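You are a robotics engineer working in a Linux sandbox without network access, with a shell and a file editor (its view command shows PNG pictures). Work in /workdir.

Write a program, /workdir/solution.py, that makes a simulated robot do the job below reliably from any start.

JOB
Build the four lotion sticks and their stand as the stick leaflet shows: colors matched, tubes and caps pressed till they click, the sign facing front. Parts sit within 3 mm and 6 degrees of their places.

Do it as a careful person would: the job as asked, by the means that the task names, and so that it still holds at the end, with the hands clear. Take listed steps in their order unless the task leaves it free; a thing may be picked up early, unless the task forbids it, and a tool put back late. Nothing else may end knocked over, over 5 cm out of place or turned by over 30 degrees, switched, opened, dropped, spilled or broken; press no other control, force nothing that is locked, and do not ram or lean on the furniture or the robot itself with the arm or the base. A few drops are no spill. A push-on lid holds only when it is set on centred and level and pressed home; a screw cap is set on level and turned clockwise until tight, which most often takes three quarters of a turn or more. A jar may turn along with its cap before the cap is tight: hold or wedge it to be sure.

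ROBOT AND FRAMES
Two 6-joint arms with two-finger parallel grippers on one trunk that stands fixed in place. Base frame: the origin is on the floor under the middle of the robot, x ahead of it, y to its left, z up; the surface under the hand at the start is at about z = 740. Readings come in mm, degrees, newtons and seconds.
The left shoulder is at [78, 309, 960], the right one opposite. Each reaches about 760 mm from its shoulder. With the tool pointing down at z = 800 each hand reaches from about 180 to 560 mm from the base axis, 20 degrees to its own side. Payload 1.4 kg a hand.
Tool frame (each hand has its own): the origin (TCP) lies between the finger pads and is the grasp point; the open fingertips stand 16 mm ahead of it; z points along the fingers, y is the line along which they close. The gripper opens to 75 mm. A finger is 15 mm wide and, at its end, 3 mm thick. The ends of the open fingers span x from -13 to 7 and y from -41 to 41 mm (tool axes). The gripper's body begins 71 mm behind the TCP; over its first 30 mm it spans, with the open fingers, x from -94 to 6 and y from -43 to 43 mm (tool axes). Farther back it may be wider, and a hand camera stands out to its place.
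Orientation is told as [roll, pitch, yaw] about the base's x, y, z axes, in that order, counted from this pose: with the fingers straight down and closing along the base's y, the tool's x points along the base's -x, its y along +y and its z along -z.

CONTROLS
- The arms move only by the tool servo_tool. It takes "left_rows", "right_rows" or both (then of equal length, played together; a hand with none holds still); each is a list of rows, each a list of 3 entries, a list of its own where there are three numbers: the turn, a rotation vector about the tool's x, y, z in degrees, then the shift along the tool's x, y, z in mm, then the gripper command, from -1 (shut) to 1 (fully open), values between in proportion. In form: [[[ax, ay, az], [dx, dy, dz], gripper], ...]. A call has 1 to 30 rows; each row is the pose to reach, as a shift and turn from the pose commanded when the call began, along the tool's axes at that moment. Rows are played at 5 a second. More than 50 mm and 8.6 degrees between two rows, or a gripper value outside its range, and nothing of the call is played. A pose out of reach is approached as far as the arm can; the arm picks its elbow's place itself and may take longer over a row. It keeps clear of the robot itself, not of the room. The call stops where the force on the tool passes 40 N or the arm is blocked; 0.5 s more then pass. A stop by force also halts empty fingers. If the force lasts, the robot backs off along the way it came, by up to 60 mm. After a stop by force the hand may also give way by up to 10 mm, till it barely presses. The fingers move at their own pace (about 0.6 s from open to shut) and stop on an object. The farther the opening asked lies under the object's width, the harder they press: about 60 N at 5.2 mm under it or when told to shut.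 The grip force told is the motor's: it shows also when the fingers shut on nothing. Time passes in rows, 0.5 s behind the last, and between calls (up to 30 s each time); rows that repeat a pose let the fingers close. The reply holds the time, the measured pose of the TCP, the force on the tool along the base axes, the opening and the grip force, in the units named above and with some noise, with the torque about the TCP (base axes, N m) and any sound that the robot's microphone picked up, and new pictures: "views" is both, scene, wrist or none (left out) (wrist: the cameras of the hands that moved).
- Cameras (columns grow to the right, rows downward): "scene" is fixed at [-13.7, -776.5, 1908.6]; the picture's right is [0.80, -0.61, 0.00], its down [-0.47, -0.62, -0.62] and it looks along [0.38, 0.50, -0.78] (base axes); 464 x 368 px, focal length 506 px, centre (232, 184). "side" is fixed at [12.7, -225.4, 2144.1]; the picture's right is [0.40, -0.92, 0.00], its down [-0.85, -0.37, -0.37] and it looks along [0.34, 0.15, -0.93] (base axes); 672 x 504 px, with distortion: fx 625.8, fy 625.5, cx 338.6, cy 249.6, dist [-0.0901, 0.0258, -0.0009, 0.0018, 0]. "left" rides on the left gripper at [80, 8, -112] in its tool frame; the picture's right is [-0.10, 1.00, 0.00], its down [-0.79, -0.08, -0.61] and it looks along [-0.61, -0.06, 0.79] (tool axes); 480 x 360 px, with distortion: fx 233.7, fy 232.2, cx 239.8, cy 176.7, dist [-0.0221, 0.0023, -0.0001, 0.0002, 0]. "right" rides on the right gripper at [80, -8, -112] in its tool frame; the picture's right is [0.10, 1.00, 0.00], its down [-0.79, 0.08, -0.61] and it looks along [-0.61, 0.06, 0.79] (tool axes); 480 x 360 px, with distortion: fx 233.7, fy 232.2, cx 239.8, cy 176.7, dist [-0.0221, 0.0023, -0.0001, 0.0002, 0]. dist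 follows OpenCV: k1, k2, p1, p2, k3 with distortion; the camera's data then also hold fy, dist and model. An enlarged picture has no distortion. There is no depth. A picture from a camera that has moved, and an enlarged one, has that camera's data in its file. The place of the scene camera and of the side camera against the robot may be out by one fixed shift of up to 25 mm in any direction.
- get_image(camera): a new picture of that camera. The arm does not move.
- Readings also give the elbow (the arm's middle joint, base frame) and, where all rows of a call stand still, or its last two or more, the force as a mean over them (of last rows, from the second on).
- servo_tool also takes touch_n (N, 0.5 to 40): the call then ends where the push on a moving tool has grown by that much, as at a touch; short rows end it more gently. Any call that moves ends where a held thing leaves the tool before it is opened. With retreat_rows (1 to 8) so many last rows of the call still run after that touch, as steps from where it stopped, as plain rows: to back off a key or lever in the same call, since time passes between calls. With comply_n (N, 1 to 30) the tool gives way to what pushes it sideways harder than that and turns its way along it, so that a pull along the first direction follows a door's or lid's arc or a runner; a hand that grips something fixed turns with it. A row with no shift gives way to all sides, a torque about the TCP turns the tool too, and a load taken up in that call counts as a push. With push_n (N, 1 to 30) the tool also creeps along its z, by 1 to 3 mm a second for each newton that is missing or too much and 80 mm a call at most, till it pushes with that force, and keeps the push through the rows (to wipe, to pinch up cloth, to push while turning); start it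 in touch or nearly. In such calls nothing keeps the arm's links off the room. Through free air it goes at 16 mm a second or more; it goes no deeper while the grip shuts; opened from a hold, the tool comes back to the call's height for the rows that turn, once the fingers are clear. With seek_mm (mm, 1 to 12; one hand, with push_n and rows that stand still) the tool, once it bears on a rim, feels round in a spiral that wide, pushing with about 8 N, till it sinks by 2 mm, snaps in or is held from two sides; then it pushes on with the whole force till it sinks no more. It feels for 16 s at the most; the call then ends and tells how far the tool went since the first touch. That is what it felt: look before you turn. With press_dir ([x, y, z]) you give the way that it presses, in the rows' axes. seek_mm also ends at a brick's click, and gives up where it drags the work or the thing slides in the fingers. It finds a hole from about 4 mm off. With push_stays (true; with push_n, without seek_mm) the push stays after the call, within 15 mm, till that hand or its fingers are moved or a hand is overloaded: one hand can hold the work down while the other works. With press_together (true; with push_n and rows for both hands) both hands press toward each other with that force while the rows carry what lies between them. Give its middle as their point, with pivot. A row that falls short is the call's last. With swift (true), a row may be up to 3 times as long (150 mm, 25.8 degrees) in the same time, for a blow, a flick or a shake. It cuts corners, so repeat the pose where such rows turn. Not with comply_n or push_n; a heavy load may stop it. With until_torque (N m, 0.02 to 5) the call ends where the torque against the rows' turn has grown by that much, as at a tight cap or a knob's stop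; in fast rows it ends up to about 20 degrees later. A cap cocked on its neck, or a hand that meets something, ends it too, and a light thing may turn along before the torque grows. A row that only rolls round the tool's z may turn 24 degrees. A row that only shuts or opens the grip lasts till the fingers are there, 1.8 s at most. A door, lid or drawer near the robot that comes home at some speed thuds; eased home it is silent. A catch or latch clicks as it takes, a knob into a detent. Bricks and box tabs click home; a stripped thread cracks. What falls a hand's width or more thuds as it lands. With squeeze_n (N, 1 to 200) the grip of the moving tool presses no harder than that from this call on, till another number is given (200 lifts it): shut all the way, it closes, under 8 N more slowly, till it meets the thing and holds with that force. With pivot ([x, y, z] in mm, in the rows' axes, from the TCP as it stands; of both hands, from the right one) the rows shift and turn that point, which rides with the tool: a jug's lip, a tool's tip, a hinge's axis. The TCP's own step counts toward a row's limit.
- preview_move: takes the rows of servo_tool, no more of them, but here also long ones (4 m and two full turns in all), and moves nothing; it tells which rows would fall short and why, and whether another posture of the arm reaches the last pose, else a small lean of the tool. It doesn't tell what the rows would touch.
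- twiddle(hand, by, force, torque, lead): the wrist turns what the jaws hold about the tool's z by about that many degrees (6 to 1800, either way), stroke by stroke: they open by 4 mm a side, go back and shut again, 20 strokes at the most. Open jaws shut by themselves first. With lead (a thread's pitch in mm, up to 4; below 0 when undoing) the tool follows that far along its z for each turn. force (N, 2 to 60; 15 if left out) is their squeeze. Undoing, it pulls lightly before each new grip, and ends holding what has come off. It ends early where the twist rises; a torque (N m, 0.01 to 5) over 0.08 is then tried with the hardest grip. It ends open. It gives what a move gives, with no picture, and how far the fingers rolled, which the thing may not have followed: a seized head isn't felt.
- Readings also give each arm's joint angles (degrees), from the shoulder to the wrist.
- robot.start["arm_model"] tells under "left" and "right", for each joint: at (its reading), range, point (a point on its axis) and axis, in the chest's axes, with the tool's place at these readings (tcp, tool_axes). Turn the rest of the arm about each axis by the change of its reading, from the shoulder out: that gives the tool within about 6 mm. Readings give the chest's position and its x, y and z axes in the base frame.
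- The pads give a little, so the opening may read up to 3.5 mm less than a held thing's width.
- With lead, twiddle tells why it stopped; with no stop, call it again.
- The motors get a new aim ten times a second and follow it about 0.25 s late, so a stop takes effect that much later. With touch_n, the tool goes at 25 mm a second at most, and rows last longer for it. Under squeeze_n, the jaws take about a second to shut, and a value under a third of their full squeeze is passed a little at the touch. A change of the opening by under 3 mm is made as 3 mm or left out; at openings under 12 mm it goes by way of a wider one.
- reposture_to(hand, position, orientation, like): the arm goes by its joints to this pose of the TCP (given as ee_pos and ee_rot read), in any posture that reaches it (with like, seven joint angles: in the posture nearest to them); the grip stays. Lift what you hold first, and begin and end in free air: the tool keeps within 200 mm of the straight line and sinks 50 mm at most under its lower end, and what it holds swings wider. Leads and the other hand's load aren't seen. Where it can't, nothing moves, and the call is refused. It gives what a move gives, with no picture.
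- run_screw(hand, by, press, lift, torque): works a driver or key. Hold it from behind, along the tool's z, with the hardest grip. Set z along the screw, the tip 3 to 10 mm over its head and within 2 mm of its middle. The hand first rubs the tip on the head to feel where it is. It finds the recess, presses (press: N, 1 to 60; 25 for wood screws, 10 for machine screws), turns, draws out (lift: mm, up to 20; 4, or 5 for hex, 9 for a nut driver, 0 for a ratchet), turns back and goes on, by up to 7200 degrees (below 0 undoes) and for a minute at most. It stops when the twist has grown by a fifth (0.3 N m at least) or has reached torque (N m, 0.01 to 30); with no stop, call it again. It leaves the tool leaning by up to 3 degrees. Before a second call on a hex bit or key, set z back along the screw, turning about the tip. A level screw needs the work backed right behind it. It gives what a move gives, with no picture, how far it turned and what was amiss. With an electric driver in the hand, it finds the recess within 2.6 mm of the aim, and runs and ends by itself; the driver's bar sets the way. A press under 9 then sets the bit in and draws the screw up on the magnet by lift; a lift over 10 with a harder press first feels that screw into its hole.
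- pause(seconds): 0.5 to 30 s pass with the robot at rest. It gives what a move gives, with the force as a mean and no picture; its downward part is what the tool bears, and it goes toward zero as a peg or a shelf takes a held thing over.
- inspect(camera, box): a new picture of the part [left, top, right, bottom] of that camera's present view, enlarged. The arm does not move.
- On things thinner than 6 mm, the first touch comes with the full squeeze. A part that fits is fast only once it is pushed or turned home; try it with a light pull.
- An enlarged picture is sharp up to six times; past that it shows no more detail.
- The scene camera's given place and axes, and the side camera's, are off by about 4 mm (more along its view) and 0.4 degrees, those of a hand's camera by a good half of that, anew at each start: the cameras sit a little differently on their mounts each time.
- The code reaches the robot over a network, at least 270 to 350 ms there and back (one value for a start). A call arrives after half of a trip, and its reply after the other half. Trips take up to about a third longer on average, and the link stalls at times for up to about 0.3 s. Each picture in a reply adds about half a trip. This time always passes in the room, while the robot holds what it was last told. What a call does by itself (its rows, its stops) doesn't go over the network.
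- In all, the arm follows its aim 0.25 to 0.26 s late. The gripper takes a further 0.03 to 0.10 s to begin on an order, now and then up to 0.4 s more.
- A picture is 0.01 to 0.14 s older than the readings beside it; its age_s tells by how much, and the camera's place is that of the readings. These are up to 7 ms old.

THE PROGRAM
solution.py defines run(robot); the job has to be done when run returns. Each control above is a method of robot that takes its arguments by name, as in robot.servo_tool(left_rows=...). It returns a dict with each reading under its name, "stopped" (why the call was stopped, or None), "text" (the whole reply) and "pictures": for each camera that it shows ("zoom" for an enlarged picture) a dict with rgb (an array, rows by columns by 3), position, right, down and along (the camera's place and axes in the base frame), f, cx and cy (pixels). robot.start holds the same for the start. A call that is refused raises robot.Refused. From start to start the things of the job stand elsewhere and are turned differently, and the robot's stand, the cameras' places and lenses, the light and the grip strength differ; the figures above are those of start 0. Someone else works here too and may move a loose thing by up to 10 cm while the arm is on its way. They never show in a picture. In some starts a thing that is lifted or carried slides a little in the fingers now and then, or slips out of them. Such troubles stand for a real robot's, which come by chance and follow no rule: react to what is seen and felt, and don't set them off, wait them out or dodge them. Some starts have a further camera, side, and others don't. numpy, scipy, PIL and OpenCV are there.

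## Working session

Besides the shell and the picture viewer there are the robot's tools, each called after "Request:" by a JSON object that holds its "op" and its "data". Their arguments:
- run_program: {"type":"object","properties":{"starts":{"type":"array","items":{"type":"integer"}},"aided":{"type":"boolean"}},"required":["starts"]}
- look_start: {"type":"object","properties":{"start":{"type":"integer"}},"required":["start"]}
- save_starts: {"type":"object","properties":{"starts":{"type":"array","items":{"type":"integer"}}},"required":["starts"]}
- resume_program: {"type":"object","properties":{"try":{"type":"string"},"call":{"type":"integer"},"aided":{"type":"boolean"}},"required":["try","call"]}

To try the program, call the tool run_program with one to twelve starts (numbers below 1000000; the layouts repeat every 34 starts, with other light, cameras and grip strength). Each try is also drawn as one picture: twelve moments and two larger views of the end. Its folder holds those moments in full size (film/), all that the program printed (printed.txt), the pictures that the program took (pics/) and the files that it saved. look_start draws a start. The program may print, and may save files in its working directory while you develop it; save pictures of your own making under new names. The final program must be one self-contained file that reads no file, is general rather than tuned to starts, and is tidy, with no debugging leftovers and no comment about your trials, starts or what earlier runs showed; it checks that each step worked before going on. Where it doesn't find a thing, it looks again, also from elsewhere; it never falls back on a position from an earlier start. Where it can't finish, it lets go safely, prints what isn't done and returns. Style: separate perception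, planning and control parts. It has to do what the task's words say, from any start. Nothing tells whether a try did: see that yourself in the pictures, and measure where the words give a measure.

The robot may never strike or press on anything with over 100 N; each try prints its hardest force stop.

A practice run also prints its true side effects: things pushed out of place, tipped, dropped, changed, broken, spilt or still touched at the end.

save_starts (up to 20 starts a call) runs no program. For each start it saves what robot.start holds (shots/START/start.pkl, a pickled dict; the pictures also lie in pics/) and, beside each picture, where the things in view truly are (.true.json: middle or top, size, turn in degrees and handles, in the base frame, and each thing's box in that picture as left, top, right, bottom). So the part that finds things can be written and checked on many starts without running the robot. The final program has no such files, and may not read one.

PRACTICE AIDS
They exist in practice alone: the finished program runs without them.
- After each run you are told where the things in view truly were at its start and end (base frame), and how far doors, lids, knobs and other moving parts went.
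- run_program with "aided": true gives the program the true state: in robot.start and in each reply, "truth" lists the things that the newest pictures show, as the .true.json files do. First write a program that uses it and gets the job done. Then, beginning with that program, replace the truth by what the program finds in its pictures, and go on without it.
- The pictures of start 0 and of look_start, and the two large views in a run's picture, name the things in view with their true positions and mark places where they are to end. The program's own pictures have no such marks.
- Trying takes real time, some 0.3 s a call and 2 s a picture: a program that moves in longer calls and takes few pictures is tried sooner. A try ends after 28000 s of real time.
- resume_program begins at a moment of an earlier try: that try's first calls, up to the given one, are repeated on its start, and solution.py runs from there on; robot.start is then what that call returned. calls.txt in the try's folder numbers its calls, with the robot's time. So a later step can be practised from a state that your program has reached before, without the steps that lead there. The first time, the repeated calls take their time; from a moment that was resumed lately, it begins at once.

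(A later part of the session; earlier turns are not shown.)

```bash
cd /workdir && cat src/30_vision.py src/32_search.py src/35_world.py
```

```text
# ======================================================================================
# Perception 2: fitting shapes to pictures
# ======================================================================================


def tone(rgb):
    """Colours as (red against green, blue against green, brightness), all logarithmic."""
    level = np.log(np.maximum(np.asarray(rgb, np.float32), 0) + 10)
    red, green, blue = level[..., 0], level[..., 1], level[..., 2]
    return np.stack([red - green, blue - green, (red + green + blue) / 3], -1)


TONES = tone([material[:2] for material in MATERIALS.values()])
GLOSS = np.array([material[2] for material in MATERIALS.values()], np.float32)
NEUTRAL = np.float32([-0.06, -0.02])
GLARE = tone((255, 255, 255))[2]


def likeness(tones, material):
    """How well colours suit a material, 0 to 1; the brightness counts for little."""
    known = np.minimum(material, HOLE - 1)
    lit, shaded, light = TONES[known, 0], TONES[known, 1], tones[..., 2]
    blend = np.clip((light - lit[..., 2]) / (shaded - lit)[..., 2], 0, 1)[..., None]
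    glare = np.clip((light - GLARE) / 0.2 + 1, 0, 1)
    expected = ((lit + blend * (shaded - lit))[..., :2] - NEUTRAL) * (1 - glare[..., None])
    vivid = np.linalg.norm(expected, axis=-1)
    hue = (expected + 1e-4) / np.linalg.norm(expected + 1e-4, axis=-1, keepdims=True)
    off = tones[..., :2] - NEUTRAL - expected
    noise = 0.035 + 0.1 * glare + 0.05 * np.clip(4.0 - light, 0, 1)
    paler = (off * hue).sum(-1) / (noise + GLOSS[known] * vivid)
    other = (off[..., 0] * hue[..., 1] - off[..., 1] * hue[..., 0]) / (noise + 0.12 * vivid)
    odd = np.maximum(0, np.maximum(shaded[..., 2] - 0.5 - light, light - lit[..., 2] - 0.4)) / 0.25
    return np.where(np.asarray(material) >= HOLE, 1, np.exp(-0.5 * (paler ** 2 + other ** 2 + odd ** 2)))


class View:
    """A picture with its lens and the camera's pose as the robot tells it."""

    def __init__(self, picture, gain=(1.0, 1.0, 1.0)):
        balanced = np.minimum(picture["rgb"] * np.float32(gain) / min(gain), 255, dtype=np.float32)
        self.rgb = cv2.GaussianBlur(balanced, (0, 0), 0.6)
        self.size = np.array(self.rgb.shape[1::-1])
        self.focal = np.array([picture["f"], picture.get("fy", picture["f"])], float)
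        self.centre = np.array([picture["cx"], picture["cy"]], float) - 0.5
        self.dist = np.array(picture.get("dist", np.zeros(5)), float)
        self.pose = shift(picture["position"])
        axes = np.stack([picture["right"], picture["down"], picture["along"]], 1)
        self.pose[:3, :3] = Rotation.from_matrix(axes).as_matrix()
        self.maps = {}

    def pixels(self, points):
        """Where points given in the camera's axes show."""
        depth = np.maximum(points[..., 2], 1.0)
        x, y = np.clip(points[..., 0] / depth, -1.6, 1.6), np.clip(points[..., 1] / depth, -1.6, 1.6)
        k1, k2, p1, p2, k3 = self.dist
        r2 = x * x + y * y
        radial = 1 + r2 * (k1 + r2 * (k2 + r2 * k3))
        bent = np.stack([x * radial + 2 * p1 * x * y + p2 * (r2 + 2 * x * x),
                         y * radial + 2 * p2 * x * y + p1 * (r2 + 2 * y * y)], -1)
        return bent * self.focal + self.centre

    def rays(self, pixels):
        flat = ((np.asarray(pixels, float) - self.centre) / self.focal).reshape(-1, 1, 2)
        straight = cv2.undistortPoints(flat, np.eye(3), self.dist)[:, 0]
        return np.hstack([straight, np.ones((len(straight), 1))])

    def shows(self, pixels, margin=3):
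        return ((pixels >= margin) & (pixels <= self.size - 1 - margin)).all(-1)

    def sample(self, pixels):
        return cv2.remap(self.rgb, pixels.astype(np.float32), None, cv2.INTER_LINEAR,
                         borderMode=cv2.BORDER_REPLICATE)

    def map(self, material):
        if material not in self.maps:
            self.maps[material] = likeness(tone(self.rgb), material).astype(np.float32)
        return self.maps[material]


def visible_contour(view, shape, pose, up, others):
    """A shape's edges in a view, and what share of all they are; poses and `up` are in the camera's axes."""
    contour = shape.contour(inverse(pose)[:3, 3], pose[:3, :3].T @ up)
    points = apply(pose, contour.points)
    keep = view.shows(view.pixels(points)) & (points[:, 2] > 20)
    for other, where in others:
        back = inverse(where)
        keep[keep] = ~other.hides(apply(back, points[keep]), back[:3, 3], 1.0)
    return pick(contour, keep), keep.sum() / max(1, len(keep))


def trace(view, contour, pose):
    """The pixels of a contour, its normals in the picture, and each point's share of its length."""
    pixels, ahead, beside = (view.pixels(apply(pose, contour.points + 0.1 * step))
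                             for step in (0, contour.along, contour.across))
    normals = unit((ahead - pixels)[:, ::-1] * (1, -1))
    normals *= np.sign(((beside - pixels) * normals).sum(1))[:, None]
    return pixels, normals, np.minimum(1.0, np.linalg.norm(ahead - pixels, axis=1) * 5)


def edge_candidates(view, contour, pixels, normals, reach, count=4):
    """For each contour point, the offsets of the edges near it and how well they suit it."""
    side = 8
    steps = np.arange(-2 * int(reach) - side, 2 * int(reach) + side + 1) * 0.5
    lines = pixels[:, None] + steps[None, :, None] * normals[:, None]
    beside = (normals[:, ::-1] * (1, -1))[:, None]
    profile = (view.sample(lines - beside) + view.sample(lines) + view.sample(lines + beside)) / 3

    def moved(values, by):
        return values[:, side + by:values.shape[1] - side + by]

    before, peak, after = (np.linalg.norm(moved(profile, k + 2) - moved(profile, k - 2), axis=2) for k in (-1, 0, 1))
    contrast = peak / (moved(profile, 0).mean(2) + 30)
    weight = (peak >= before) & (peak > after) & view.shows(moved(lines, 0), 2)
    weight = weight * contrast ** 2 / (contrast ** 2 + 0.08 ** 2)
    tones, second = tone(profile), contour.outer[:, None]
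    inner, outer = likeness(tones, contour.inner[:, None]), likeness(tones, second)
    darker = moved(tones[..., 2], -4) - moved(tones[..., 2], 4)
    weight *= np.maximum(moved(inner, -4), moved(inner, -8)) * np.maximum(moved(outer, 4), moved(outer, 8))
    weight *= np.where(second == ANYTHING, 1 - 0.7 * moved(inner, 6) * np.exp(-(darker / 0.4) ** 2), 1)
    fade = contour.fade[:, None] + (second == HOLE) - (contour.inner[:, None] == HOLE) * 1.0
    weight *= np.where(fade == 0, 1, np.clip(darker * fade / 0.1, 0, 1))
    offsets = steps[side:-side] + 0.25 * (before - after) / np.minimum(before - 2 * peak + after, -1e-6)
    best = np.argsort(-weight, axis=1)[:, :count]
    return np.take_along_axis(offsets, best, 1), np.take_along_axis(weight, best, 1)


# `support` tells for each shape what share of its visible contour lies on fitting edges,
# and `seen` what share of its contour is visible.
Fit = namedtuple("Fit", "values covariance support seen")
Layer = namedtuple("Layer", "view shape pose up")


def fit_shapes(layers_of, spread, hidden_by=(), reach=8, start=None):
    """Finds the values for which the layers, layers_of(values), lie on the pictures' edges.

    `spread` is the values' covariance about zero before looking. The shapes of one view hide each
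    other; `hidden_by` lists further (shape, pose in the camera's axes) that only hide.
    """
    spread = np.asarray(spread, float)
    prior = np.linalg.inv(np.diag(spread ** 2) if spread.ndim == 1 else spread)
    values = np.zeros(len(prior)) if start is None else np.array(start, float)
    for radius in (reach, max(4, reach / 2), 3, 2):
        layers = layers_of(values)
        moved = [layers_of(values + 0.01 * step) for step in np.eye(len(values))]
        rows, seen = [], np.zeros(len(layers))
        for k, layer in enumerate(layers):
            others = [(o.shape, o.pose) for o in layers if o is not layer and o.view is layer.view]
            contour, seen[k] = visible_contour(*layer, others + list(hidden_by))
            if len(contour.points):
                pixels, normals, share = trace(layer.view, contour, layer.pose)
                slopes = [0 * share if np.array_equal(m[k].pose, layer.pose) else
                          ((layer.view.pixels(apply(m[k].pose, contour.points)) - pixels) * normals).sum(1) / 0.01
                          for m in moved]
                rows.append((np.stack(slopes, 1), *edge_candidates(layer.view, contour, pixels, normals, radius),
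                             share, np.full(len(share), k)))
        if not rows:
            return Fit(values, np.linalg.inv(prior), seen, seen)
        slopes, offsets, suits, share, owner = map(np.concatenate, zip(*rows))
        step = np.zeros(len(values))
        for width in np.geomspace(radius / 2, max(0.6, radius / 5), 6):
            pull = suits * np.exp(-0.5 * ((offsets - (slopes @ step)[:, None]) / width) ** 2)
            target = (pull * offsets).sum(1) / (pull.sum(1) + 1e-9)
            trust = pull.sum(1) / (pull.sum(1) + 0.15)
            weight = trust * share / (2.0 + width ** 2)
            information = slopes.T @ (slopes * weight[:, None]) + prior
            step = np.linalg.solve(information, slopes.T @ (weight * target) - prior @ values)
        values = values + step
    close = suits * np.exp(-0.5 * (offsets - (slopes @ step)[:, None]) ** 2)
    support = np.bincount(owner, share * np.minimum(1, close.max(1) / 0.3), len(layers))
    support = support / (np.bincount(owner, share, len(layers)) + 1)
    return Fit(values, np.linalg.inv(information), support, seen)



def edge_map(view, inner, outer, direction, slack):
    """Where an edge from one material to another, in one of 16 directions, lies within `slack` pixels."""
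    key = (inner, outer, direction, slack)
    if key not in view.maps:
        if "slopes" not in view.maps:
            scale = 4 * (view.rgb.mean(2, keepdims=True) + 30)
            across, down = (cv2.Sobel(view.rgb, -1, *order) / scale for order in ((1, 0), (0, 1)))
            view.maps["slopes"] = [(a * b).sum(2) for a, b in ((across, across), (across, down), (down, down))]
        xx, xy, yy = view.maps["slopes"]
        c, s = np.float32([np.cos(direction * np.pi / 8), np.sin(direction * np.pi / 8)])
        squared = np.maximum(0, c * c * xx + 2 * c * s * xy + s * s * yy - 4 * (s * s * xx - 2 * c * s * xy + c * c * yy))
        edges = squared / (squared + 0.08 ** 2)
        for material, by in ((inner, 2.5), (outer, -2.5)):
            if material < HOLE:
                edges *= np.minimum(1, 2 * np.roll(view.map(material), (round(by * s), round(by * c)), (0, 1)))
        view.maps[key] = cv2.blur(cv2.dilate(edges, np.ones((slack + 1,) * 2, np.uint8)), (slack + 1,) * 2)
    return view.maps[key]


def slide(view, shape, pose, up, hidden_by, span):
    """The shift in the picture, up to `span` pixels, that best lays a shape on edges, and its score."""
    contour, seen = visible_contour(view, shape, pose, up, hidden_by)
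    if len(contour.points) < 12:
        return np.zeros(2), 0.0
    contour = pick(contour, slice(None, None, 1 + len(contour.points) // 150))
    pixels, normals, share = trace(view, contour, pose)
    slack = int(np.clip(2 * round(np.ptp(pixels, axis=0).max() / 80), 2, 8))
    count = int(np.clip(span / slack, 1, 12))
    shifts = np.array(list(itertools.product(np.linspace(-span, span, 2 * count + 1), repeat=2)))
    places = np.clip(np.round(pixels[:, None] + shifts), 0, view.size - 1).astype(int)
    directions = np.round(np.arctan2(normals[:, 1], normals[:, 0]) * 8 / np.pi).astype(int) % 16
    scores = sum(weight * edge_map(view, *kind, slack)[place[:, 1], place[:, 0]]
                 for weight, place, *kind in zip(share, places, contour.inner, contour.outer, directions))
    return shifts[scores.argmax()], scores.max() / (share.sum() + 3) * min(1.0, 0.3 + seen)


def search(view, camera, shape, material, rests, allowed, hidden_by):
    """Guesses (score, pose), best first, for a shape that rests in one of the poses `rests`.

    Each patch of its main material is tried with each way of resting; `allowed` tells which places count.
    """
    back, eye, up = inverse(camera), camera[:3, 3], camera[2, :3]

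    def placed(rest, pixel):
        middle, ray = apply(rest, shape.middle), camera[:3, :3] @ view.rays(pixel)[0]
        return shift(eye + ray * (middle[2] - eye[2]) / min(ray[2], -0.05) - middle) @ rest

    ground = [1.2 * view.map(MATERIAL[name]) for name in ("tray", "mat") if MATERIAL[name] != material]
    mask = np.uint8(view.map(material) > np.maximum(0.25, np.max(ground, axis=0)))
    mask = cv2.morphologyEx(mask, cv2.MORPH_OPEN, np.ones((2, 2), np.uint8))
    _, _, stats, centres = cv2.connectedComponentsWithStats(mask)
    patches = []
    for (_, _, width, height, area), centre in zip(stats[1:], centres[1:]):
        middle = apply(placed(rests[0], centre), shape.middle)
        size = shape.radius * view.focal[0] / max(apply(back, middle)[2], 30)
        if area > max(8, 0.008 * size ** 2) and allowed(middle, shape.radius):
            patches.append((area, centre, size, max(width, height)))
    guesses = []
    for _, centre, size, extent in sorted(patches, key=lambda patch: -patch[0])[:8]:
        for rest in rests:
            offset, score = slide(view, shape, back @ placed(rest, centre), up, hidden_by, max(0.6 * size, 0.4 * extent))
            guesses.append((score, rest, centre + offset, size))
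    results = []
    for _, rest, pixel, size in sorted(guesses, key=lambda guess: -guess[0])[:12]:
        offset, score = slide(view, shape, back @ placed(rest, pixel), up, hidden_by, max(3, 0.12 * size))
        pose = placed(rest, pixel + offset)
        if allowed(apply(pose, shape.middle), 0):
            results.append((score, pose))
    return sorted(results, key=lambda result: -result[0])


# ======================================================================================
# Perception 3: where the things are, and where the hands truly are
# ======================================================================================

# Spreads of a pose (x, y, z and the turns about them) for a thing that has just been ...
SPOTTED = (25, 25, 0.1, 0.1, 0.1, 8)
PUT_DOWN = (3, 3, 0.1, 0.1, 0.1, 2)


class Belief:
    """The covariance of one Kalman filter over the errors of both arms and the places of all things."""

    def __init__(self):
        self.covariance = np.zeros((0, 0))

    def allot(self, spread):
        block = slice(len(self.covariance), len(self.covariance) + len(spread))
        self.covariance = block_diag(self.covariance, np.diag(np.square(spread)))
        return block

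    def forget(self, block, spread, keep=0.0):
        self.covariance[block] *= keep
        self.covariance[:, block] *= keep
        self.loosen(block, np.multiply(spread, np.sqrt(1 - keep ** 2)))

    def loosen(self, block, spread):
        self.covariance[block, block] += np.diag(np.square(spread))

    def learn(self, slopes, before, values, after):
        """The step of the state once slopes @ state, of covariance `before`, is found to be `values`."""
        gain = np.linalg.solve(before, slopes @ self.covariance).T
        self.covariance += gain @ (after - before) @ gain.T
        self.covariance = (self.covariance + self.covariance.T) / 2
        return gain @ values


class Thing:
    def __init__(self, name, kind, shape, material, belief, colour=None):
        self.name, self.kind, self.shape, self.colour = name, kind, shape, colour
        self.material = MATERIAL[material]
        self.block = belief.allot(SPOTTED)
        self.pose = None

    @property
    def middle(self):
        return apply(self.pose, self.shape.middle)

    @property
    def skin(self):
        return apply(self.pose, self.shape.skin)


class Arm:
    """An arm's readings, their errors, and what it holds.

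    The errors are those of the joints, of the arm's foot, a drift that changes as the arm moves,
    and the camera's seat. `head` is the tool's frame as the camera knows it.
    """

    BENT, FOOT, DRIFT, SEAT = slice(0, 6), slice(6, 9), slice(9, 15), slice(15, 21)
    SPREAD = np.repeat([1.5, 2.5, 12, 1.0, 0.25, 1.5, 0.2], 3)

    def __init__(self, name, start, picture, belief):
        self.name, self.belief = name, belief
        self.side = 1 if name == "left" else -1
        chest = shift(start["chest position"])
        chest[:3, :3] = Rotation.from_matrix(np.array(start["chest axes"]).T).as_matrix()
        self.chain = Chain(start["arm_model"][name], chest)
        self.errors = np.zeros(len(self.SPREAD))
        self.block = belief.allot(self.SPREAD)
        self.angles = self.held = self.hold = None
        self.gain = np.ones(3)
        self.read(start)
        self.lens = View(picture)
        self.mount = inverse(self.reading) @ self.lens.pose

    def read(self, reply):
        self.reading = shift(reply[f"{self.name}_ee_pos"]) @ DOWN
        angles = Rotation.from_euler("xyz", reply[f"{self.name}_ee_rot"], degrees=True)
        self.reading[:3, :3] = angles.as_matrix() @ self.reading[:3, :3]
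        self.opening = reply[f"{self.name}_gripper_width"]
        self.force = np.array(reply.get(f"{self.name}_mean force", reply[f"{self.name}_ft_force"]), float)
        told = np.array(reply[f"{self.name}_joint angles"], float)[JOINTS]
        exact = self.chain.refine(self.reading, told)
        before, self.angles = self.angles, told if exact is None else exact
        if before is not None:
            keep = np.exp(-length(self.angles - before) / 60)
            self.errors[self.DRIFT] *= keep
            drift = slice(self.block.start + self.DRIFT.start, self.block.start + self.DRIFT.stop)
            self.belief.forget(drift, self.SPREAD[self.DRIFT], keep)

    def tool_at(self, angles):
        bent = self.chain.forward(angles + self.errors[self.BENT])[0]
        return nudge(shift(self.errors[self.FOOT]) @ bent, self.errors[self.DRIFT])

    def angles_for(self, tool, near=None):
        goal = shift(-self.errors[self.FOOT]) @ nudge(tool, -self.errors[self.DRIFT])
        if near is None:
            return self.chain.solve(goal, self.errors[self.BENT])
        return self.chain.refine(goal, near, self.errors[self.BENT])

    @property
    def tool(self):
        return self.tool_at(self.angles)

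    @property
    def seat(self):
        return nudge(np.eye(4), self.errors[self.SEAT], self.mount[:3, 3])

    @property
    def camera(self):
        return self.tool @ self.seat @ self.mount

    @property
    def grasp(self):
        """The held thing's pose in the tool's axes."""
        return self.seat @ self.mount @ self.hold

    def camera_slopes(self):
        """How the camera shifts and turns with each error."""
        tool, eye = self.tool, self.camera[:3, 3]
        drift = np.eye(6)
        drift[:3, 3:] = np.radians(cross(np.eye(3), eye - tool[:3, 3])).T
        return np.hstack([self.chain.jacobian(self.angles + self.errors[self.BENT], eye - self.errors[self.FOOT]),
                          np.eye(6)[:, :3], drift, block_diag(tool[:3, :3], tool[:3, :3])])

    def bodies(self):
        """The hand and what it holds, as (shape, pose)."""
        tool = self.tool
        return [(hand_shape(round(self.opening)), tool)] + ([(self.held.shape, tool @ self.grasp)] if self.held else [])


class World:
    def __init__(self, start, pictures):
        self.belief = Belief()
        self.arms = [Arm(name, start, pictures[name], self.belief) for name in ("left", "right")]
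        self.things = []
        self.stand = self.add("stand", "stand", stand_shape(), "wood")
        self.trays = [self.add(f"{arm.name} tray", "tray", tray_shape(), "tray") for arm in self.arms]
        self.parts = {kind: [self.add(f"{colour} {kind}", kind, make(colour), shade + colour, colour)
                             for colour in COLOURS]
                      for kind, make, shade in (("dial", dial_shape, ""), ("tube", tube_shape, ""),
                                                ("refill", refill_shape, "pale "), ("cap", cap_shape, ""))}
        self.parts["post"] = [self.add(f"{order} post", "post", post_shape(), "wood") for order in ("first", "second")]
        self.parts["sign"] = [self.add("sign", "sign", sign_shape(), "wood")]

    def add(self, name, kind, shape, material, colour=None):
        self.things.append(Thing(name, kind, shape, material, self.belief, colour))
        return self.things[-1]

    def known(self):
        return [thing for thing in self.things if thing.pose is not None]

    def put(self, thing, pose, spread):
        thing.pose = pose
        self.belief.forget(thing.block, spread)

    def floor(self, point):
        """The height of the tray or table under a point."""
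        for tray in self.trays:
            if tray.pose is not None and tray.shape.gap(apply(inverse(tray.pose), [(*point[:2], TABLE_Z + 2)]))[0] < 0:
                return TRAY_Z
        return TABLE_Z

    def in_the_way(self, arm, but=()):
        """Everything that can hide things from a hand's camera, in that camera's axes."""
        back = inverse(arm.camera)
        bodies = [body for each in self.arms for body in each.bodies()]
        bodies += [(thing.shape, thing.pose) for thing in self.known() if thing not in but and thing.kind != "tray"]
        return [(shape, back @ pose) for shape, pose in bodies]

    def in_view(self, arm, view):
        back = inverse(arm.camera)
        return [thing for thing in self.known() if thing.kind != "tray" and 30 < apply(back, thing.middle)[2] < 500
                and view.shows(view.pixels(apply(back, thing.skin))).mean() > 0.3]

    def match(self, arm, view, things):
        """Fits the things and the camera to a picture, led by the first thing; learns nothing yet."""
        camera, size = arm.camera, len(self.belief.covariance)
        slopes, noise = np.zeros((6, size)), [np.diag(np.repeat([0.15, 0.05], 3) ** 2)]
        slopes[:, arm.block] = arm.camera_slopes()
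        for thing in things:
            slopes = np.vstack([slopes, np.eye(size)[thing.block]])
            noise.append(model_noise(thing.shape, thing.middle - camera[:3, 3]))
        before = slopes @ self.belief.covariance @ slopes.T + block_diag(*noise)

        def layers_of(values):
            back = inverse(nudge(camera, values[:6]))
            return [Layer(view, thing.shape, back @ nudge(thing.pose, step), back[:3, 2])
                    for thing, step in zip(things, values[6:].reshape(-1, 6))]

        return Match(things, slopes, before, align_shapes(layers_of, before, self.in_the_way(arm, things)))

    def accept(self, match):
        step = self.belief.learn(match.slopes, match.before, match.fit.values, match.fit.covariance)
        for arm in self.arms:
            arm.errors += step[arm.block]
        for thing in self.known():
            thing.pose = nudge(thing.pose, step[thing.block])

    def measure(self, arm, view, target):
        """Refines a thing, its neighbours and the arm's errors from a picture; False if it isn't there."""
        things = [target] + [thing for thing in self.in_view(arm, view) if thing is not target]
        match = self.match(arm, view, things)
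        good = [thing for k, thing in enumerate(things) if k == 0 or fits(match.fit, k)]
        if len(good) < len(things):
            match = self.match(arm, view, good)
        if fits(match.fit):
            self.accept(match)
        return fits(match.fit)

    def measure_hold(self, arm, view, spread):
        """Refines how the held thing lies in the fingers; False if it isn't there."""
        thing, head, camera = arm.held, inverse(arm.mount), arm.camera
        hold = arm.mount @ arm.hold
        hidden_by = [body for body in self.in_the_way(arm) if body[0] is not thing.shape]

        def layers_of(values):
            return [Layer(view, thing.shape, head @ nudge(hold, values, np.zeros(3)), camera[2, :3])]

        fit = align_shapes(layers_of, np.diag(np.square(spread)), hidden_by)
        if fits(fit):
            arm.hold = layers_of(fit.values)[0].pose
        return fits(fit)


Match = namedtuple("Match", "things slopes before fit")


def model_noise(shape, sight):
    """The covariance of what a fit gets wrong because the model isn't quite the thing."""
    return block_diag(0.1 ** 2 * np.eye(3) + 0.004 ** 2 * np.outer(sight, sight),
                      np.degrees(0.15 / shape.radius) ** 2 * np.eye(3))


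def fits(fit, index=0):
    return fit.support[index] > 0.5 and fit.seen[index] > 0.2


def align_shapes(layers_of, covariance, hidden_by):
    """Like fit_shapes, but first slides the picture of the first shape as far as it may be off."""
    def pixel(values):
        layer = layers_of(values)[0]
        return layer.view.pixels(apply(layer.pose, layer.shape.middle))

    start = np.zeros(len(covariance))
    slopes = np.stack([(pixel(0.01 * step) - pixel(start)) / 0.01 for step in np.eye(len(start))], 1)
    spread = slopes @ covariance @ slopes.T + np.eye(2)
    span = min(3 * np.sqrt(np.linalg.eigvalsh(spread)[-1]), 90)
    while span > 5:
        first, *others = layers_of(start)
        offset, _ = slide(*first, hidden_by + [(other.shape, other.pose) for other in others], span)
        start = start + covariance @ slopes.T @ np.linalg.solve(spread, offset)
        span /= 6
    return fit_shapes(layers_of, covariance, hidden_by, 10, start)
```

```bash
cd /workdir && cat src/40_planning.py src/50_control.py src/55_looking.py dev/hooks.py dev/x.py dev/e6.py tools/lib.py tools/mk.sh
```

```text
# ======================================================================================
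# Planning
# ======================================================================================

ROW_MM, ROW_DEGREES = 45.0, 8.0


class Failed(Exception):
    """A step didn't work."""


def gap_between(first, second):
    """About the distance between two bodies, each a (shape, pose)."""
    relative = inverse(first[1]) @ second[1]
    apart = length(apply(relative, second[0].middle) - first[0].middle) - first[0].radius - second[0].radius
    if apart > 30:
        return apart
    gaps = [30.0]
    for shape, points in ((first[0], apply(relative, second[0].skin)),
                          (second[0], apply(inverse(relative), first[0].skin))):
        near = points[np.linalg.norm(points - shape.middle, axis=1) < shape.radius + 30]
        gaps += [shape.gap(near).min()] if len(near) else []
    return min(gaps)


ROOM = (Shape().block((-200, -900, 0), (900, 900, TABLE_Z)),
        Shape().block((-200, -460, 700), (130, 460, 830)),
        Shape().solid([(x, y, z) for x, z in ((700, TABLE_Z), (790, 1100), (900, TABLE_Z)) for y in (-900, 900)]))


def clearance(world, arm, tool, opening, grasp=None, ignore=()):
    """The least gap that a hand, and what it holds at `grasp`, would leave to anything."""
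    own = [(hand_shape(round(opening)), tool), (CAMERA_ARM, tool)] + ([grasp] if grasp else [])
    others = [(thing.shape, thing.pose) for thing in world.known() if thing not in ignore]
    others += [body for other in world.arms if other is not arm for body in other.bodies()]
    points = apply(tool, np.vstack([hand_shape(round(opening)).skin, CAMERA_ARM.skin]))
    return min([gap_between(a, b) for a in own for b in others] + [shape.gap(points).min() for shape in ROOM])


def straight(arm, goal, angles):
    """Joint angles along a straight line of the tool, or None where it leaves the arm's reach."""
    start = arm.tool_at(angles)
    step = difference(goal, start)
    count = int(max(length(step[:3]) / 20, length(step[3:]) / 6)) + 1
    path = []
    for k in range(1, count + 1):
        angles = arm.angles_for(nudge(start, step * k / count), angles)
        if angles is None:
            return None
        path.append(angles)
    return path


def swing(start, end):
    return list(np.linspace(start, end, int(abs(end - start).max() / 4) + 2)[1:])


def raised(arm, angles, height):
    """Joint angles that lift the tool to a height, drawing it in where the arm can't reach otherwise."""
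    tool = arm.tool_at(angles)
    if tool[2, 3] >= height:
        return []
    inward = unit((arm.chain.foot - tool[:3, 3]) * (1, 1, 0))
    for back in (0, 20, 40, 70, 110):
        path = straight(arm, shift(Z * (height - tool[2, 3]) + back * inward) @ tool, angles)
        if path and arm.chain.slack(path[-1]) > 1:
            return path
    return None


def route(world, arm, goal, opening):
    """Joint angles that take the hand to a pose through free air."""
    end = arm.angles_for(goal)
    if end is None:
        raise Failed(f"the {arm.name} hand can't reach {np.round(goal[:3, 3])}")

    def gap(angles):
        tool = arm.tool_at(angles)
        return clearance(world, arm, tool, opening, (arm.held.shape, tool @ arm.grasp) if arm.held else None)

    gaps = gap(arm.angles), gap(end)
    ends = arm.tool[:3, 3], goal[:3, 3]

    def free(angles):
        place = arm.tool_at(angles)[:3, 3]
        return gap(angles) > min([15] + [g - 1.5 + 0.04 * length((place - e)[:2]) for g, e in zip(gaps, ends)])

    for height in (0, 850, 880, 920, 960, 1000, 1040, 1080):
        up, down = raised(arm, arm.angles, height), raised(arm, end, height)
        if up is not None and down is not None and (up or down or not height):
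            down = down[::-1] + [end]
            path = up + swing(([arm.angles] + up)[-1], down[0]) + down[1:]
            if all(map(free, path)):
                return path
    raise Failed(f"no free way for the {arm.name} hand to {np.round(goal[:3, 3])}")


# ======================================================================================
# Control
# ======================================================================================

WIDEST = 75.0


class Driver:
    """Moves the arms and takes pictures."""

    def __init__(self, robot):
        self.robot = robot
        pictures = {name: robot.get_image(camera=name)["pictures"][name] for name in ("left", "right")}
        self.world = World(robot.start, pictures)
        self.asked = {arm.name: WIDEST for arm in self.world.arms}
        self.reply = robot.start

    def call(self, name, **arguments):
        self.reply = getattr(self.robot, name)(**arguments)
        for arm in self.world.arms:
            if f"{arm.name}_ee_pos" in self.reply:
                arm.read(self.reply)
        return self.reply

    def play(self, arm, readings, **options):
        """Sends poses, as the arm would read them, as rows."""
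        back, grip = inverse(arm.reading), 2 * self.asked[arm.name] / WIDEST - 1
        rows = [[turn_of(back @ pose).tolist(), (back @ pose)[:3, 3].tolist(), grip] for pose in readings]
        return self.call("servo_tool", **{f"{arm.name}_rows": rows}, **options)

    def follow(self, arm, path, pace=ROW_MM, rest=0, **options):
        """Moves through joint angles at `pace` mm a row; False if the move was stopped."""
        knots = np.array([arm.angles] + list(path))
        poses = [arm.chain.forward(angles)[0] for angles in knots]
        steps = [difference(b, a) for a, b in zip(poses, poses[1:])]
        cost = np.cumsum([0] + [max(length(s[:3]) / pace, length(s[3:]) / ROW_DEGREES, 1e-6) for s in steps])
        marks = np.linspace(0, cost[-1], int(cost[-1]) + 2)[1:]
        rows = [arm.chain.forward(angles)[0] for angles in np.transpose([np.interp(marks, cost, k) for k in knots.T])]
        rows += rows[-1:] * rest
        while rows:
            first, rows = rows[:29], rows[29:]
            if self.play(arm, first, **options)["stopped"]:
                return False
        return True

    def travel(self, arm, goal, opening=None):
        """Goes to a pose through free air."""
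        if opening is not None:
            self.asked[arm.name] = opening
        path = route(self.world, arm, goal, max(arm.opening, self.asked[arm.name]))
        if not self.follow(arm, path, 35 if arm.held else ROW_MM - 3, rest=1):
            raise Failed(f"the {arm.name} hand was stopped on its way")

    def line(self, arm, *goals, pace=15.0, **options):
        """Goes straight through poses; False if the move was stopped."""
        path = [arm.angles]
        for goal in goals:
            leg = straight(arm, goal, path[-1])
            if leg is None:
                raise Failed(f"the {arm.name} hand can't reach {np.round(goal[:3, 3])}")
            path += leg
        return self.follow(arm, path[1:], pace, **options)

    def settle(self, arm, goal, within=0.4):
        """Corrects what friction and sag have left of the way to a pose."""
        for _ in range(3):
            miss = difference(goal, arm.tool)
            if length(miss[:2]) < within and abs(miss[2]) < 3 * within and length(miss[3:]) < 1.5 * within:
                break
            self.line(arm, goal)

    def grip(self, arm, opening, **options):
        self.asked[arm.name] = opening
        self.play(arm, [arm.reading] * 2, **options)

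    def picture(self, arm, points=None, margin=8.0):
        """A picture of a hand's camera, enlarged so that it just holds the points."""
        if points is None:
            return View(self.call("get_image", camera=arm.name)["pictures"][arm.name], arm.gain)
        seen = apply(inverse(arm.camera), points)
        pixels, size = arm.lens.pixels(seen), arm.lens.size
        extra = margin * arm.lens.focal[0] / max(seen[:, 2].min(), 50)
        low, high = np.clip(pixels.min(0) - extra, 0, size), np.clip(pixels.max(0) + extra, 0, size)
        half = size / 2 * np.clip(((high - low) / size).max(), 1 / 6, 1)
        middle = np.clip((low + high) / 2, half, size - half)
        box = [int(round(value)) for value in (*(middle - half), *(middle + half))]
        return View(self.call("inspect", camera=arm.name, box=box)["pictures"]["zoom"], arm.gain)


# ======================================================================================
# Looking for things
# ======================================================================================


def on_table(point, margin):
    return 150 - margin < point[0] < 700 + margin and -680 - margin < point[1] < 560 + margin


def white_balance(arm, view):
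    """The gains that give the mat in front of the robot its usual colour."""
    spots = [(x, y, TABLE_Z) for x in range(190, 380, 8) for y in range(-500, 460, 8)]
    spots = apply(inverse(arm.camera), spots)
    eye = arm.mount[:3, 3]
    free = view.shows(view.pixels(spots)) & ~hand_shape(round(arm.opening)).hides(apply(arm.mount, spots), eye, 3)
    return np.divide(MATERIALS["mat"][0], np.median(view.sample(view.pixels(spots[free])[None])[0], axis=0) + 1)


def upright_rests(thing):
    yaws = {"stand": range(0, 360, 6), "tray": range(-120, -59, 4), "sign": range(0, 360, 6), "post": range(0, 90, 15)}
    return [standing(0, 0, TABLE_Z if thing.kind in ("stand", "tray") else TRAY_Z, yaw)
            for yaw in yaws.get(thing.kind, [0])]


class Scout:
    """Finds things with the hands' cameras."""

    def __init__(self, driver):
        self.driver, self.world = driver, driver.world

    def check(self, arm, thing, margin=10.0):
        """Measures a thing anew from where the hand is; False if it isn't where it was."""
        return self.world.measure(arm, self.driver.picture(arm, thing.skin, margin), thing)

    def guesses(self, arm, view, thing, allowed=on_table):
        others = [(other.shape, other.pose) for other in self.world.known()
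                  if other is not thing and "tray" not in (thing.kind, other.kind)]
        found = search(view, arm.camera, thing.shape, thing.material, upright_rests(thing), allowed,
                       self.world.in_the_way(arm, [thing]))
        return [(score, pose) for score, pose in found
                if all(gap_between((thing.shape, pose), other) > -4 for other in others)]

    def find(self, arm, view, thing, allowed=on_table):
        """Looks for a thing in a picture and checks the best guesses in enlarged ones."""
        world, tried = self.world, []
        for score, pose in self.guesses(arm, view, thing, allowed):
            if score < 0.2 or len(tried) == 3:
                break
            if all(length(difference(pose, other)[:3]) > 20 for other in tried):
                tried.append(pose)
                close = self.driver.picture(arm, apply(pose, thing.shape.skin), 20)
                near = apply(pose, thing.shape.middle)
                matches = []
                for _, thing.pose in self.guesses(arm, close, thing, lambda p, m: length((p - near)[:2]) < 30 + m)[:4]:
                    world.put(thing, thing.pose, SPOTTED)
                    matches.append((thing.pose, world.match(arm, close, [thing])))
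                matches = [(pose, match) for pose, match in matches if match.fit.support[0] > 0.62 and match.fit.seen[0] > 0.6]
                if matches:
                    thing.pose, match = max(matches, key=lambda pair: pair[1].fit.support[0])
                    if thing.kind == "tray":
                        thing.pose = nudge(thing.pose, match.fit.values[6:])
                        thing.pose = arm.camera @ inverse(nudge(arm.camera, match.fit.values[:6])) @ thing.pose
                        thing.pose = standing(*thing.pose[:2, 3], TABLE_Z, bearing(thing.pose[:3, 0]))
                    else:
                        world.accept(match)
                    return True
                thing.pose = None
        return False

    def survey(self):
        """Finds everything from a few high places."""
        world, driver = self.world, self.driver
        for arm, tray in zip(world.arms, world.trays):
            driver.travel(arm, tool_pose((300, 300 * arm.side, 1000), 0), WIDEST)
            arm.gain = white_balance(arm, driver.picture(arm))
            kinds = ("dial", "tube", "post") if arm.side > 0 else ("cap", "refill", "sign")
            wanted = [world.stand, tray] + [part for kind in kinds for part in world.parts[kind]]
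            middle = 320 * arm.side - 50
            for place, heading, tilt in (((370, 90 * arm.side - 50, 1020), -15 * arm.side, 14),
                                         ((350, middle, 1030), 0, 10), ((420, middle, 1060), 0, 30),
                                         ((420, middle + 70, 1060), 0, 30), ((420, middle - 70, 1060), 0, 30)):
                driver.travel(arm, tool_pose(place, heading, tilt))
                view = driver.picture(arm)
                if world.stand.pose is not None:
                    world.measure(arm, view, world.stand)
                for thing in wanted:
                    if thing.pose is None and (thing is world.stand or place[1] * arm.side > 150):
                        self.find(arm, view, thing, lambda p, m: on_table(p, m) and (
                            thing.kind != "tray" or p[1] * arm.side > 0))
                if all(thing.pose is not None for thing in wanted):
                    break
            driver.travel(arm, tool_pose((300, 350 * arm.side, 1000), 0))


# ---------------------------------------------------------------- development hooks
import pickle,time,os,sys,traceback
np.set_printoptions(precision=1,suppress=True,linewidth=220)
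class Dev:
    n=0;calls=0;log=open('dev.txt','w');t0=time.time();driver=None;last=None;truth={};quiet=False
def say(*a,loud=False):
    t=Dev.driver.reply.get('t',0) if Dev.driver else 0
    line=f'[{Dev.calls} {t:.0f}s] '+' '.join(str(x) for x in a)
    Dev.log.write(line+'\n');Dev.log.flush()
    if loud: print(line)
def draw_layers(layers,hidden):
    v=layers[0].view;im=np.ascontiguousarray((255*(np.clip(v.rgb,0,255)/255)**.8).astype(np.uint8)[...,::-1])
    for l in layers:
        c=visible_contour(*l,[(o.shape,o.pose) for o in layers if o is not l]+list(hidden))[0]
        if not len(c.points): continue
        px,n,sh=trace(v,c,l.pose);o,w=edge_candidates(v,c,px,n,2);s=np.minimum(1,(w*np.exp(-.5*o**2)).max(1)/.3)
        for p,k in zip(px,s): cv2.circle(im,tuple((p*16).astype(int)),14,(0,int(255*k),int(255*(1-k))) if k<.99 else (255,255,0),-1,cv2.LINE_AA,4)
    return im
_align=align_shapes
def align_shapes(layers_of,covariance,hidden_by):
    fit=_align(layers_of,covariance,hidden_by);Dev.n+=1
    L=layers_of(fit.values);names={id(t.shape):t.name for t in Dev.driver.world.things}
    nm=[names.get(id(l.shape),'?') for l in L]
    im=draw_layers(L,hidden_by);cv2.putText(im,f'{Dev.n} {nm[0]} {fit.support[0]:.2f}',(4,16),0,.55,(0,255,255),1,cv2.LINE_AA)
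    os.makedirs('fit',exist_ok=True);cv2.imwrite(f'fit/{Dev.n:04d}.jpg',im)
    say(f'  fit{Dev.n}',' '.join(f'{n}:{s:.2f}/{e:.2f}' for n,s,e in zip(nm,fit.support,fit.seen)),'|',fit.values[:6],fit.values[6:12])
    if Dev.last is not None:
        pickle.dump(dict(pic=Dev.last,gain=Dev.gain,names=nm,poses=[l.pose for l in L],up=L[0].up,support=fit.support,seen=fit.seen,
             hidden=[(names.get(id(s),None),p) for s,p in hidden_by],openings=[a.opening for a in Dev.driver.world.arms]),open(f'fit/{Dev.n:04d}.pkl','wb')) if KEEP else None
    return fit
KEEP=True
_call=Driver.call
def call(self,name,**k):
    Dev.driver=self;r=_call(self,name,**k);Dev.calls+=1
    if name in('inspect','get_image'):
        Dev.last=list(r['pictures'].values())[0];Dev.gain=[a.gain for a in self.world.arms if a.name==k['camera']][0]
    else:
        known=('t:','left_','right_','chest','left joints','right joints')
        extra=[l for l in r['text'].split('\n') if not l.startswith(known)]
        for a in self.world.arms:
            if a.name+'_rows' in k or k.get('hand')==a.name:
                rows=k.get(a.name+'_rows',[[0,0,0]])
                say(f'  {name[:5]} {a.name[0]} n={len(rows)} last={np.array(rows[-1][1])}',{x:y for x,y in k.items() if 'rows' not in x} or '','->',a.tool[:3,3],'F',a.force,'w',a.opening,r[a.name+'_finger_force'],r['stopped'] or '',*extra)
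    for t in r.get('truth',{}).get('things',[]) if isinstance(r.get('truth'),dict) else (r.get('truth') or []): Dev.truth[t['name']]=t
    return r
Driver.call=call
_init=Driver.__init__
def init(self,robot): Dev.driver=None;_init(self,robot);Dev.calls=2;Dev.driver=self
Driver.__init__=init
def show(world):
    for t in world.known(): say('   ',t.name,t.pose[:3,3],f'yaw {bearing(t.pose[:3,0]):.1f} lean {lean(t.pose):.1f}')
    for a in world.arms: say('   ',a.name,a.errors)
def state_of(o): return {k:v for k,v in o.__dict__.items() if k not in('belief','shape','chain','lens','held')}
def save(d,name):
    w=d.world
    pickle.dump(dict(calls=Dev.calls,cov=w.belief.covariance,things=[{k:(('thing',v.name) if isinstance(v,Thing) else v) for k,v in state_of(t).items()} for t in w.things],arms=[state_of(a) for a in w.arms],held=[a.held and a.held.name for a in w.arms],asked=d.asked,start=Dev.start,pics=Dev.pics),open(f'{name}.state','wb'))
    say('SAVED',name,'after call',Dev.calls)
def begin(robot,state=None):
    if state is None:
        Dev.start={k:v for k,v in robot.start.items() if k!='pictures'};Dev.pics=robot.start['pictures'];return Driver(robot)
    s=pickle.load(open(state,'rb'));Dev.start,Dev.pics=s['start'],s['pics']
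    d=Driver.__new__(Driver);d.robot=robot;d.world=w=World(s['start'],s['pics']);d.asked=s['asked'];d.reply=robot.start
    by={t.name:t for t in w.things};w.belief.covariance=s['cov']
    for t,v in zip(w.things,s['things']): t.__dict__.update({k:(by[x[1]] if isinstance(x,tuple) and x and x[0]=='thing' else x) for k,x in v.items()})
    for a,v,h in zip(w.arms,s['arms'],s['held']): a.__dict__.update(v);a.held=by.get(h)
    Dev.driver=d;Dev.calls=s['calls'];return d
PAD=np.array([-2.,0,6])
def T(x): return x[:3,3]
def approach(d,sc,arm,thing,grasp_of,opening,back=45):
    d.travel(arm,grasp_of()@shift(0,0,-back),opening)
    say('check',sc.check(arm,thing),T(thing.pose))
    d.line(arm,grasp_of()@shift(0,0,-back),grasp_of(),rest=1)
    d.settle(arm,grasp_of(),1.0)
def take(d,sc,arm,thing,height,heading,tilt,opening,squeeze,lift=60):
    w=d.world
    approach(d,sc,arm,thing,lambda:tool_pose(T(thing.pose)+Z*height,heading,tilt)@shift(-PAD),opening)
    d.grip(arm,0,squeeze_n=squeeze)
    arm.hold=inverse(arm.camera)@thing.pose;arm.held=thing;thing.pose=None
    say('grasp0',T(arm.grasp),turn_of(arm.grasp))
    d.line(arm,shift(Z*lift)@arm.tool,rest=1)
    hold(d,arm)
def hold(d,arm):
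    ok=d.world.measure_hold(arm,d.picture(arm,apply(arm.tool@arm.grasp,arm.held.shape.skin),5),(2,2,2,1,4,1))
    say('hold',ok,T(arm.grasp),turn_of(arm.grasp),'world',T(arm.tool@arm.grasp),'lean',round(lean(arm.tool@arm.grasp),1))
def over(arm,point,heading):
    """tool pose that stands the held round part upright at point"""
    g=arm.grasp;P=standing(*point)@inverse(g)
    return standing(*point,heading-bearing(-P[:3,0]))@inverse(g)
def hover(d,sc,arm,target,point_of,heading,heights=(25,6)):
    for k,h in enumerate(heights):
        goal=over(arm,point_of()+Z*h,heading)
        if k==0: d.travel(arm,goal)
        else: d.line(arm,goal,rest=1)
        v=d.picture(arm);say('full',d.world.measure(arm,v,d.world.stand))
        pts=np.vstack([apply(arm.tool@arm.grasp,arm.held.shape.skin),point_of()+np.array([[25,25,-15],[-25,-25,-15],[25,-25,-15],[-25,25,-15]])])
        v=d.picture(arm,pts,5);d.world.measure_hold(arm,v,(1,1,1,1,2,1))
        say('target',d.world.measure(arm,v,target),'miss',T(arm.tool@arm.grasp)-point_of(),'lean',round(lean(arm.tool@arm.grasp),1))
    d.settle(arm,over(arm,point_of()+Z*heights[-1],heading))
    say('settled miss',T(arm.tool@arm.grasp)-point_of())
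def release(d,arm,opening,spread=(1,1,2,2,2,1),back=45):
    th=arm.held;pose=arm.tool@arm.grasp
    d.grip(arm,opening,squeeze_n=200);arm.held=None;d.world.put(th,pose,spread)
    d.line(arm,shift(Z*back)@arm.tool,rest=1)
def rel(w,th): P=inverse(w.stand.pose)@th.pose;return f'{th.name} on stand {T(P)} lean {lean(P):.1f} yaw {bearing(P[:3,0]):.1f}'
def push(d,arm,force,rows=3,**k):
    down=arm.tool[:3,:3].T@-Z
    return d.play(arm,[arm.reading]*rows,push_n=force,press_dir=down.tolist(),**k)
exec(open('/workdir/dev/x.py').read())
def run(robot):
    d=begin(robot);w=d.world;sc=Scout(d);L,R=w.arms
    sc.survey();say([(t.name,t.pose is not None and T(t.pose).round()) for t in w.trays+w.parts['sign']]);save(d,'survey')
    st=w.stand
    approach(d,sc,R,st,lambda:st.pose@tool_pose((0,-12,24),90,15)@shift(0,0,-16),55,60)
    d.picture(R)
    d.grip(R,0)
    g=inverse(st.pose)@R.tool
    goal=standing(300,0,740,-90)
    d.line(R,standing(310,st.pose[1,3],740,bearing(st.pose[:3,0]))@g,goal@g,rest=2)
    w.put(st,R.tool@inverse(g),PUT_DOWN);st.pose=standing(*T(st.pose)[:2],740,bearing(st.pose[:3,0]))
    d.grip(R,55);d.line(R,shift(Z*70)@R.tool,rest=1)
    say('stand',sc.check(R,st),T(st.pose),bearing(st.pose[:3,0]))
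    d.travel(R,tool_pose((300,-350,1000),0));save(d,'stand')
    dial=w.parts['dial'][1]
    take(d,sc,L,dial,37,0,15,30,20)
    well=lambda:apply(st.pose,(*WELLS['green'],30))
    hover(d,sc,L,st,well,-10);save(d,'dial_hover')
    d.line(L,shift(-Z*25)@L.tool,pace=3,touch_n=4);hold(d,L)
    push(d,L,5);hold(d,L)
    release(d,L,30)
    say(sc.check(L,dial,25),rel(w,dial));save(d,'dial')
    tube=w.parts['tube'][1]
    take(d,sc,L,tube,30,0,15,52,20)
    hover(d,sc,L,dial,lambda:T(dial.pose)+Z*23,-10,(45,5));save(d,'tube_hover')
    d.line(L,shift(-Z*25)@L.tool,pace=3,touch_n=4);hold(d,L)
    for f in(5,10,15,20,28):
        r=push(d,L,f,5);hold(d,L)
        if 'click' in r['text']: break
    release(d,L,45)
    say(sc.check(L,tube,25),rel(w,tube))
    d.travel(L,tool_pose((300,350,1000),0));save(d,'tube')
import glob,pickle,sys,time,json
def load(upto='99'):
    g={}
    for f in sorted(glob.glob('/workdir/src/[0-9]*.py')):
        if f.split('/')[-1][:2]<=upto: exec(compile(open(f).read(),f,'exec'),g)
    return g
def draw(g,layers,hidden=(),scale=2,reach=2):
    import cv2,numpy as np
    v=layers[0].view
    im=cv2.resize(np.clip(v.rgb,0,255).astype(np.uint8)[...,::-1],None,fx=scale,fy=scale,interpolation=cv2.INTER_CUBIC).copy()
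    for l in layers:
        if l.view is not v: continue
        c=g['visible_contour'](*l,[(o.shape,o.pose) for o in layers if o is not l and o.view is v]+list(hidden))[0]
        if not len(c.points): continue
        px,n,sh=g['trace'](v,c,l.pose)
        o,w=g['edge_candidates'](v,c,px,n,reach)
        s=np.minimum(1,(w*np.exp(-.5*o**2)).max(1)/.3)
        for p,k in zip(px,s):
            cv2.circle(im,tuple((((p+.5)*scale-.5)*16).astype(int)),14,(0,int(255*k),int(255*(1-k))) if k<.99 else (255,255,0),-1,cv2.LINE_AA,4)
    return im
def tile(ims,cols,out):
    import cv2,numpy as np
    h=max(i.shape[0] for i in ims);w=max(i.shape[1] for i in ims)
    W=np.zeros((h*((len(ims)+cols-1)//cols),w*cols,3),np.uint8)
    for k,i in enumerate(ims): W[k//cols*h:k//cols*h+i.shape[0],k%cols*w:k%cols*w+i.shape[1]]=i
    cv2.imwrite(out,W)
def calib(g,make,params,obs,sig,iters=5,reach=(8,5,3,2,2)):
    """obs: list of [view, pose(cam<-model), up, hidden]; fits dims + a free pose per obs"""
    import numpy as np
    from scipy.spatial import cKDTree
    names=list(sig);p0=dict(params);params=dict(params);n=len(names)
    for it in range(iters):
        H=np.zeros((n+6*len(obs),)*2);b=np.zeros(len(H));rs=[]
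        for j,o in enumerate(obs):
            v,T,up,hid,arg=o
            S=make(*arg,**params)
            r=g['fit_shapes'](lambda x:[g['Layer'](v,S,g['nudge'](T,x),up)],[10,10,10,5,5,5],hid,reach=reach[it]);o[1]=T=g['nudge'](T,r.values)
            c=g['visible_contour'](v,S,T,up,hid)[0];px,nn,sh=g['trace'](v,c,T)
            off,w=g['edge_candidates'](v,c,px,nn,reach[it]);wd=reach[it]/2.5
            pull=w*np.exp(-.5*(off/wd)**2);t=(pull*off).sum(1)/(pull.sum(1)+1e-9);W=pull.sum(1)/(pull.sum(1)+.15)*sh
            J=np.zeros((len(px),len(H)))
            for k,name in enumerate(names):
                q=dict(params);q[name]+=.004
                c2=make(*arg,**q).contour(g['inverse'](T)[:3,3],T[:3,:3].T@up)
                key=lambda c:np.hstack([c.points,c.across*3,c.inner[:,None]])
                d,i=cKDTree(key(c2)).query(key(c))
                J[:,k]=np.where(d<.03,((v.pixels(g['apply'](T,c2.points[i]))-px)*nn).sum(1)/.004,0)
            for k in range(6):
                J[:,n+6*j+k]=((v.pixels(g['apply'](g['nudge'](T,np.eye(6)[k]*.01),c.points))-px)*nn).sum(1)/.01
            H+=J.T@(J*W[:,None]);b+=J.T@(W*t);rs.append((r.support[0],np.sqrt((W*t*t).sum()/W.sum())))
        s=np.array([sig[k] for k in names]);H[np.arange(n),np.arange(n)]+=1/s**2;b[:n]-=np.array([params[k]-p0[k] for k in names])/s**2
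        H[np.arange(n,len(H)),np.arange(n,len(H))]+=.01
        x=np.linalg.solve(H,b);C=np.sqrt(np.diag(np.linalg.inv(H)))
        for k,name in enumerate(names):params[name]+=x[k]
        for j,o in enumerate(obs):o[1]=g['nudge'](o[1],x[n+6*j:n+6*j+6])
    print({k:f'{params[k]:.2f}±{C[i]:.2f}' for i,k in enumerate(names)},np.round(np.mean(rs,0),2))
    return params
def toolpose(g,st,h):
    T=g['shift'](st[h+'_ee_pos']);T[:3,:3]=g['Rotation'].from_euler('xyz',st[h+'_ee_rot'],degrees=True).as_matrix()@g['DOWN'][:3,:3];return T
def truth(g,k):
    import numpy as np
    seen={}
    for f in glob.glob(f'/workdir/shots/{k%34}/pics/*.true.json'):
        for t in json.load(open(f))['things']: seen[(t['name'],tuple(t['centre']))]=t
    o={}
    for (n,c),t in sorted(seen.items(),key=lambda a:-a[0][1][1]):
        n=n.replace('twist ','').replace('balm ','').replace('counter ','').replace('wooden ','').replace('slotted ','')
        if n=='post': n='post 1' if 'post 0' in o else 'post 0'
        o[n]=g['standing'](c[0],c[1],t['foot_top_z'][0],t['yaw'])
    def mix(a,b,w): T=o[a].copy();T[:3,3]=o[a][:3,3]*(1-w)+o[b][:3,3]*w;return T
    o['blue tube']=mix('green tube','purple tube',.5);o['orange tube']=mix('green tube','purple tube',1.5)
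    o['orange cap']=mix('purple cap','green cap',.5);o['blue cap']=mix('purple cap','green cap',1.5)
    return o
#!/bin/sh
cd /workdir; cat src/[0-9]*.py dev/hooks.py dev/$1.py > solution.py; python3 -m py_compile solution.py
```

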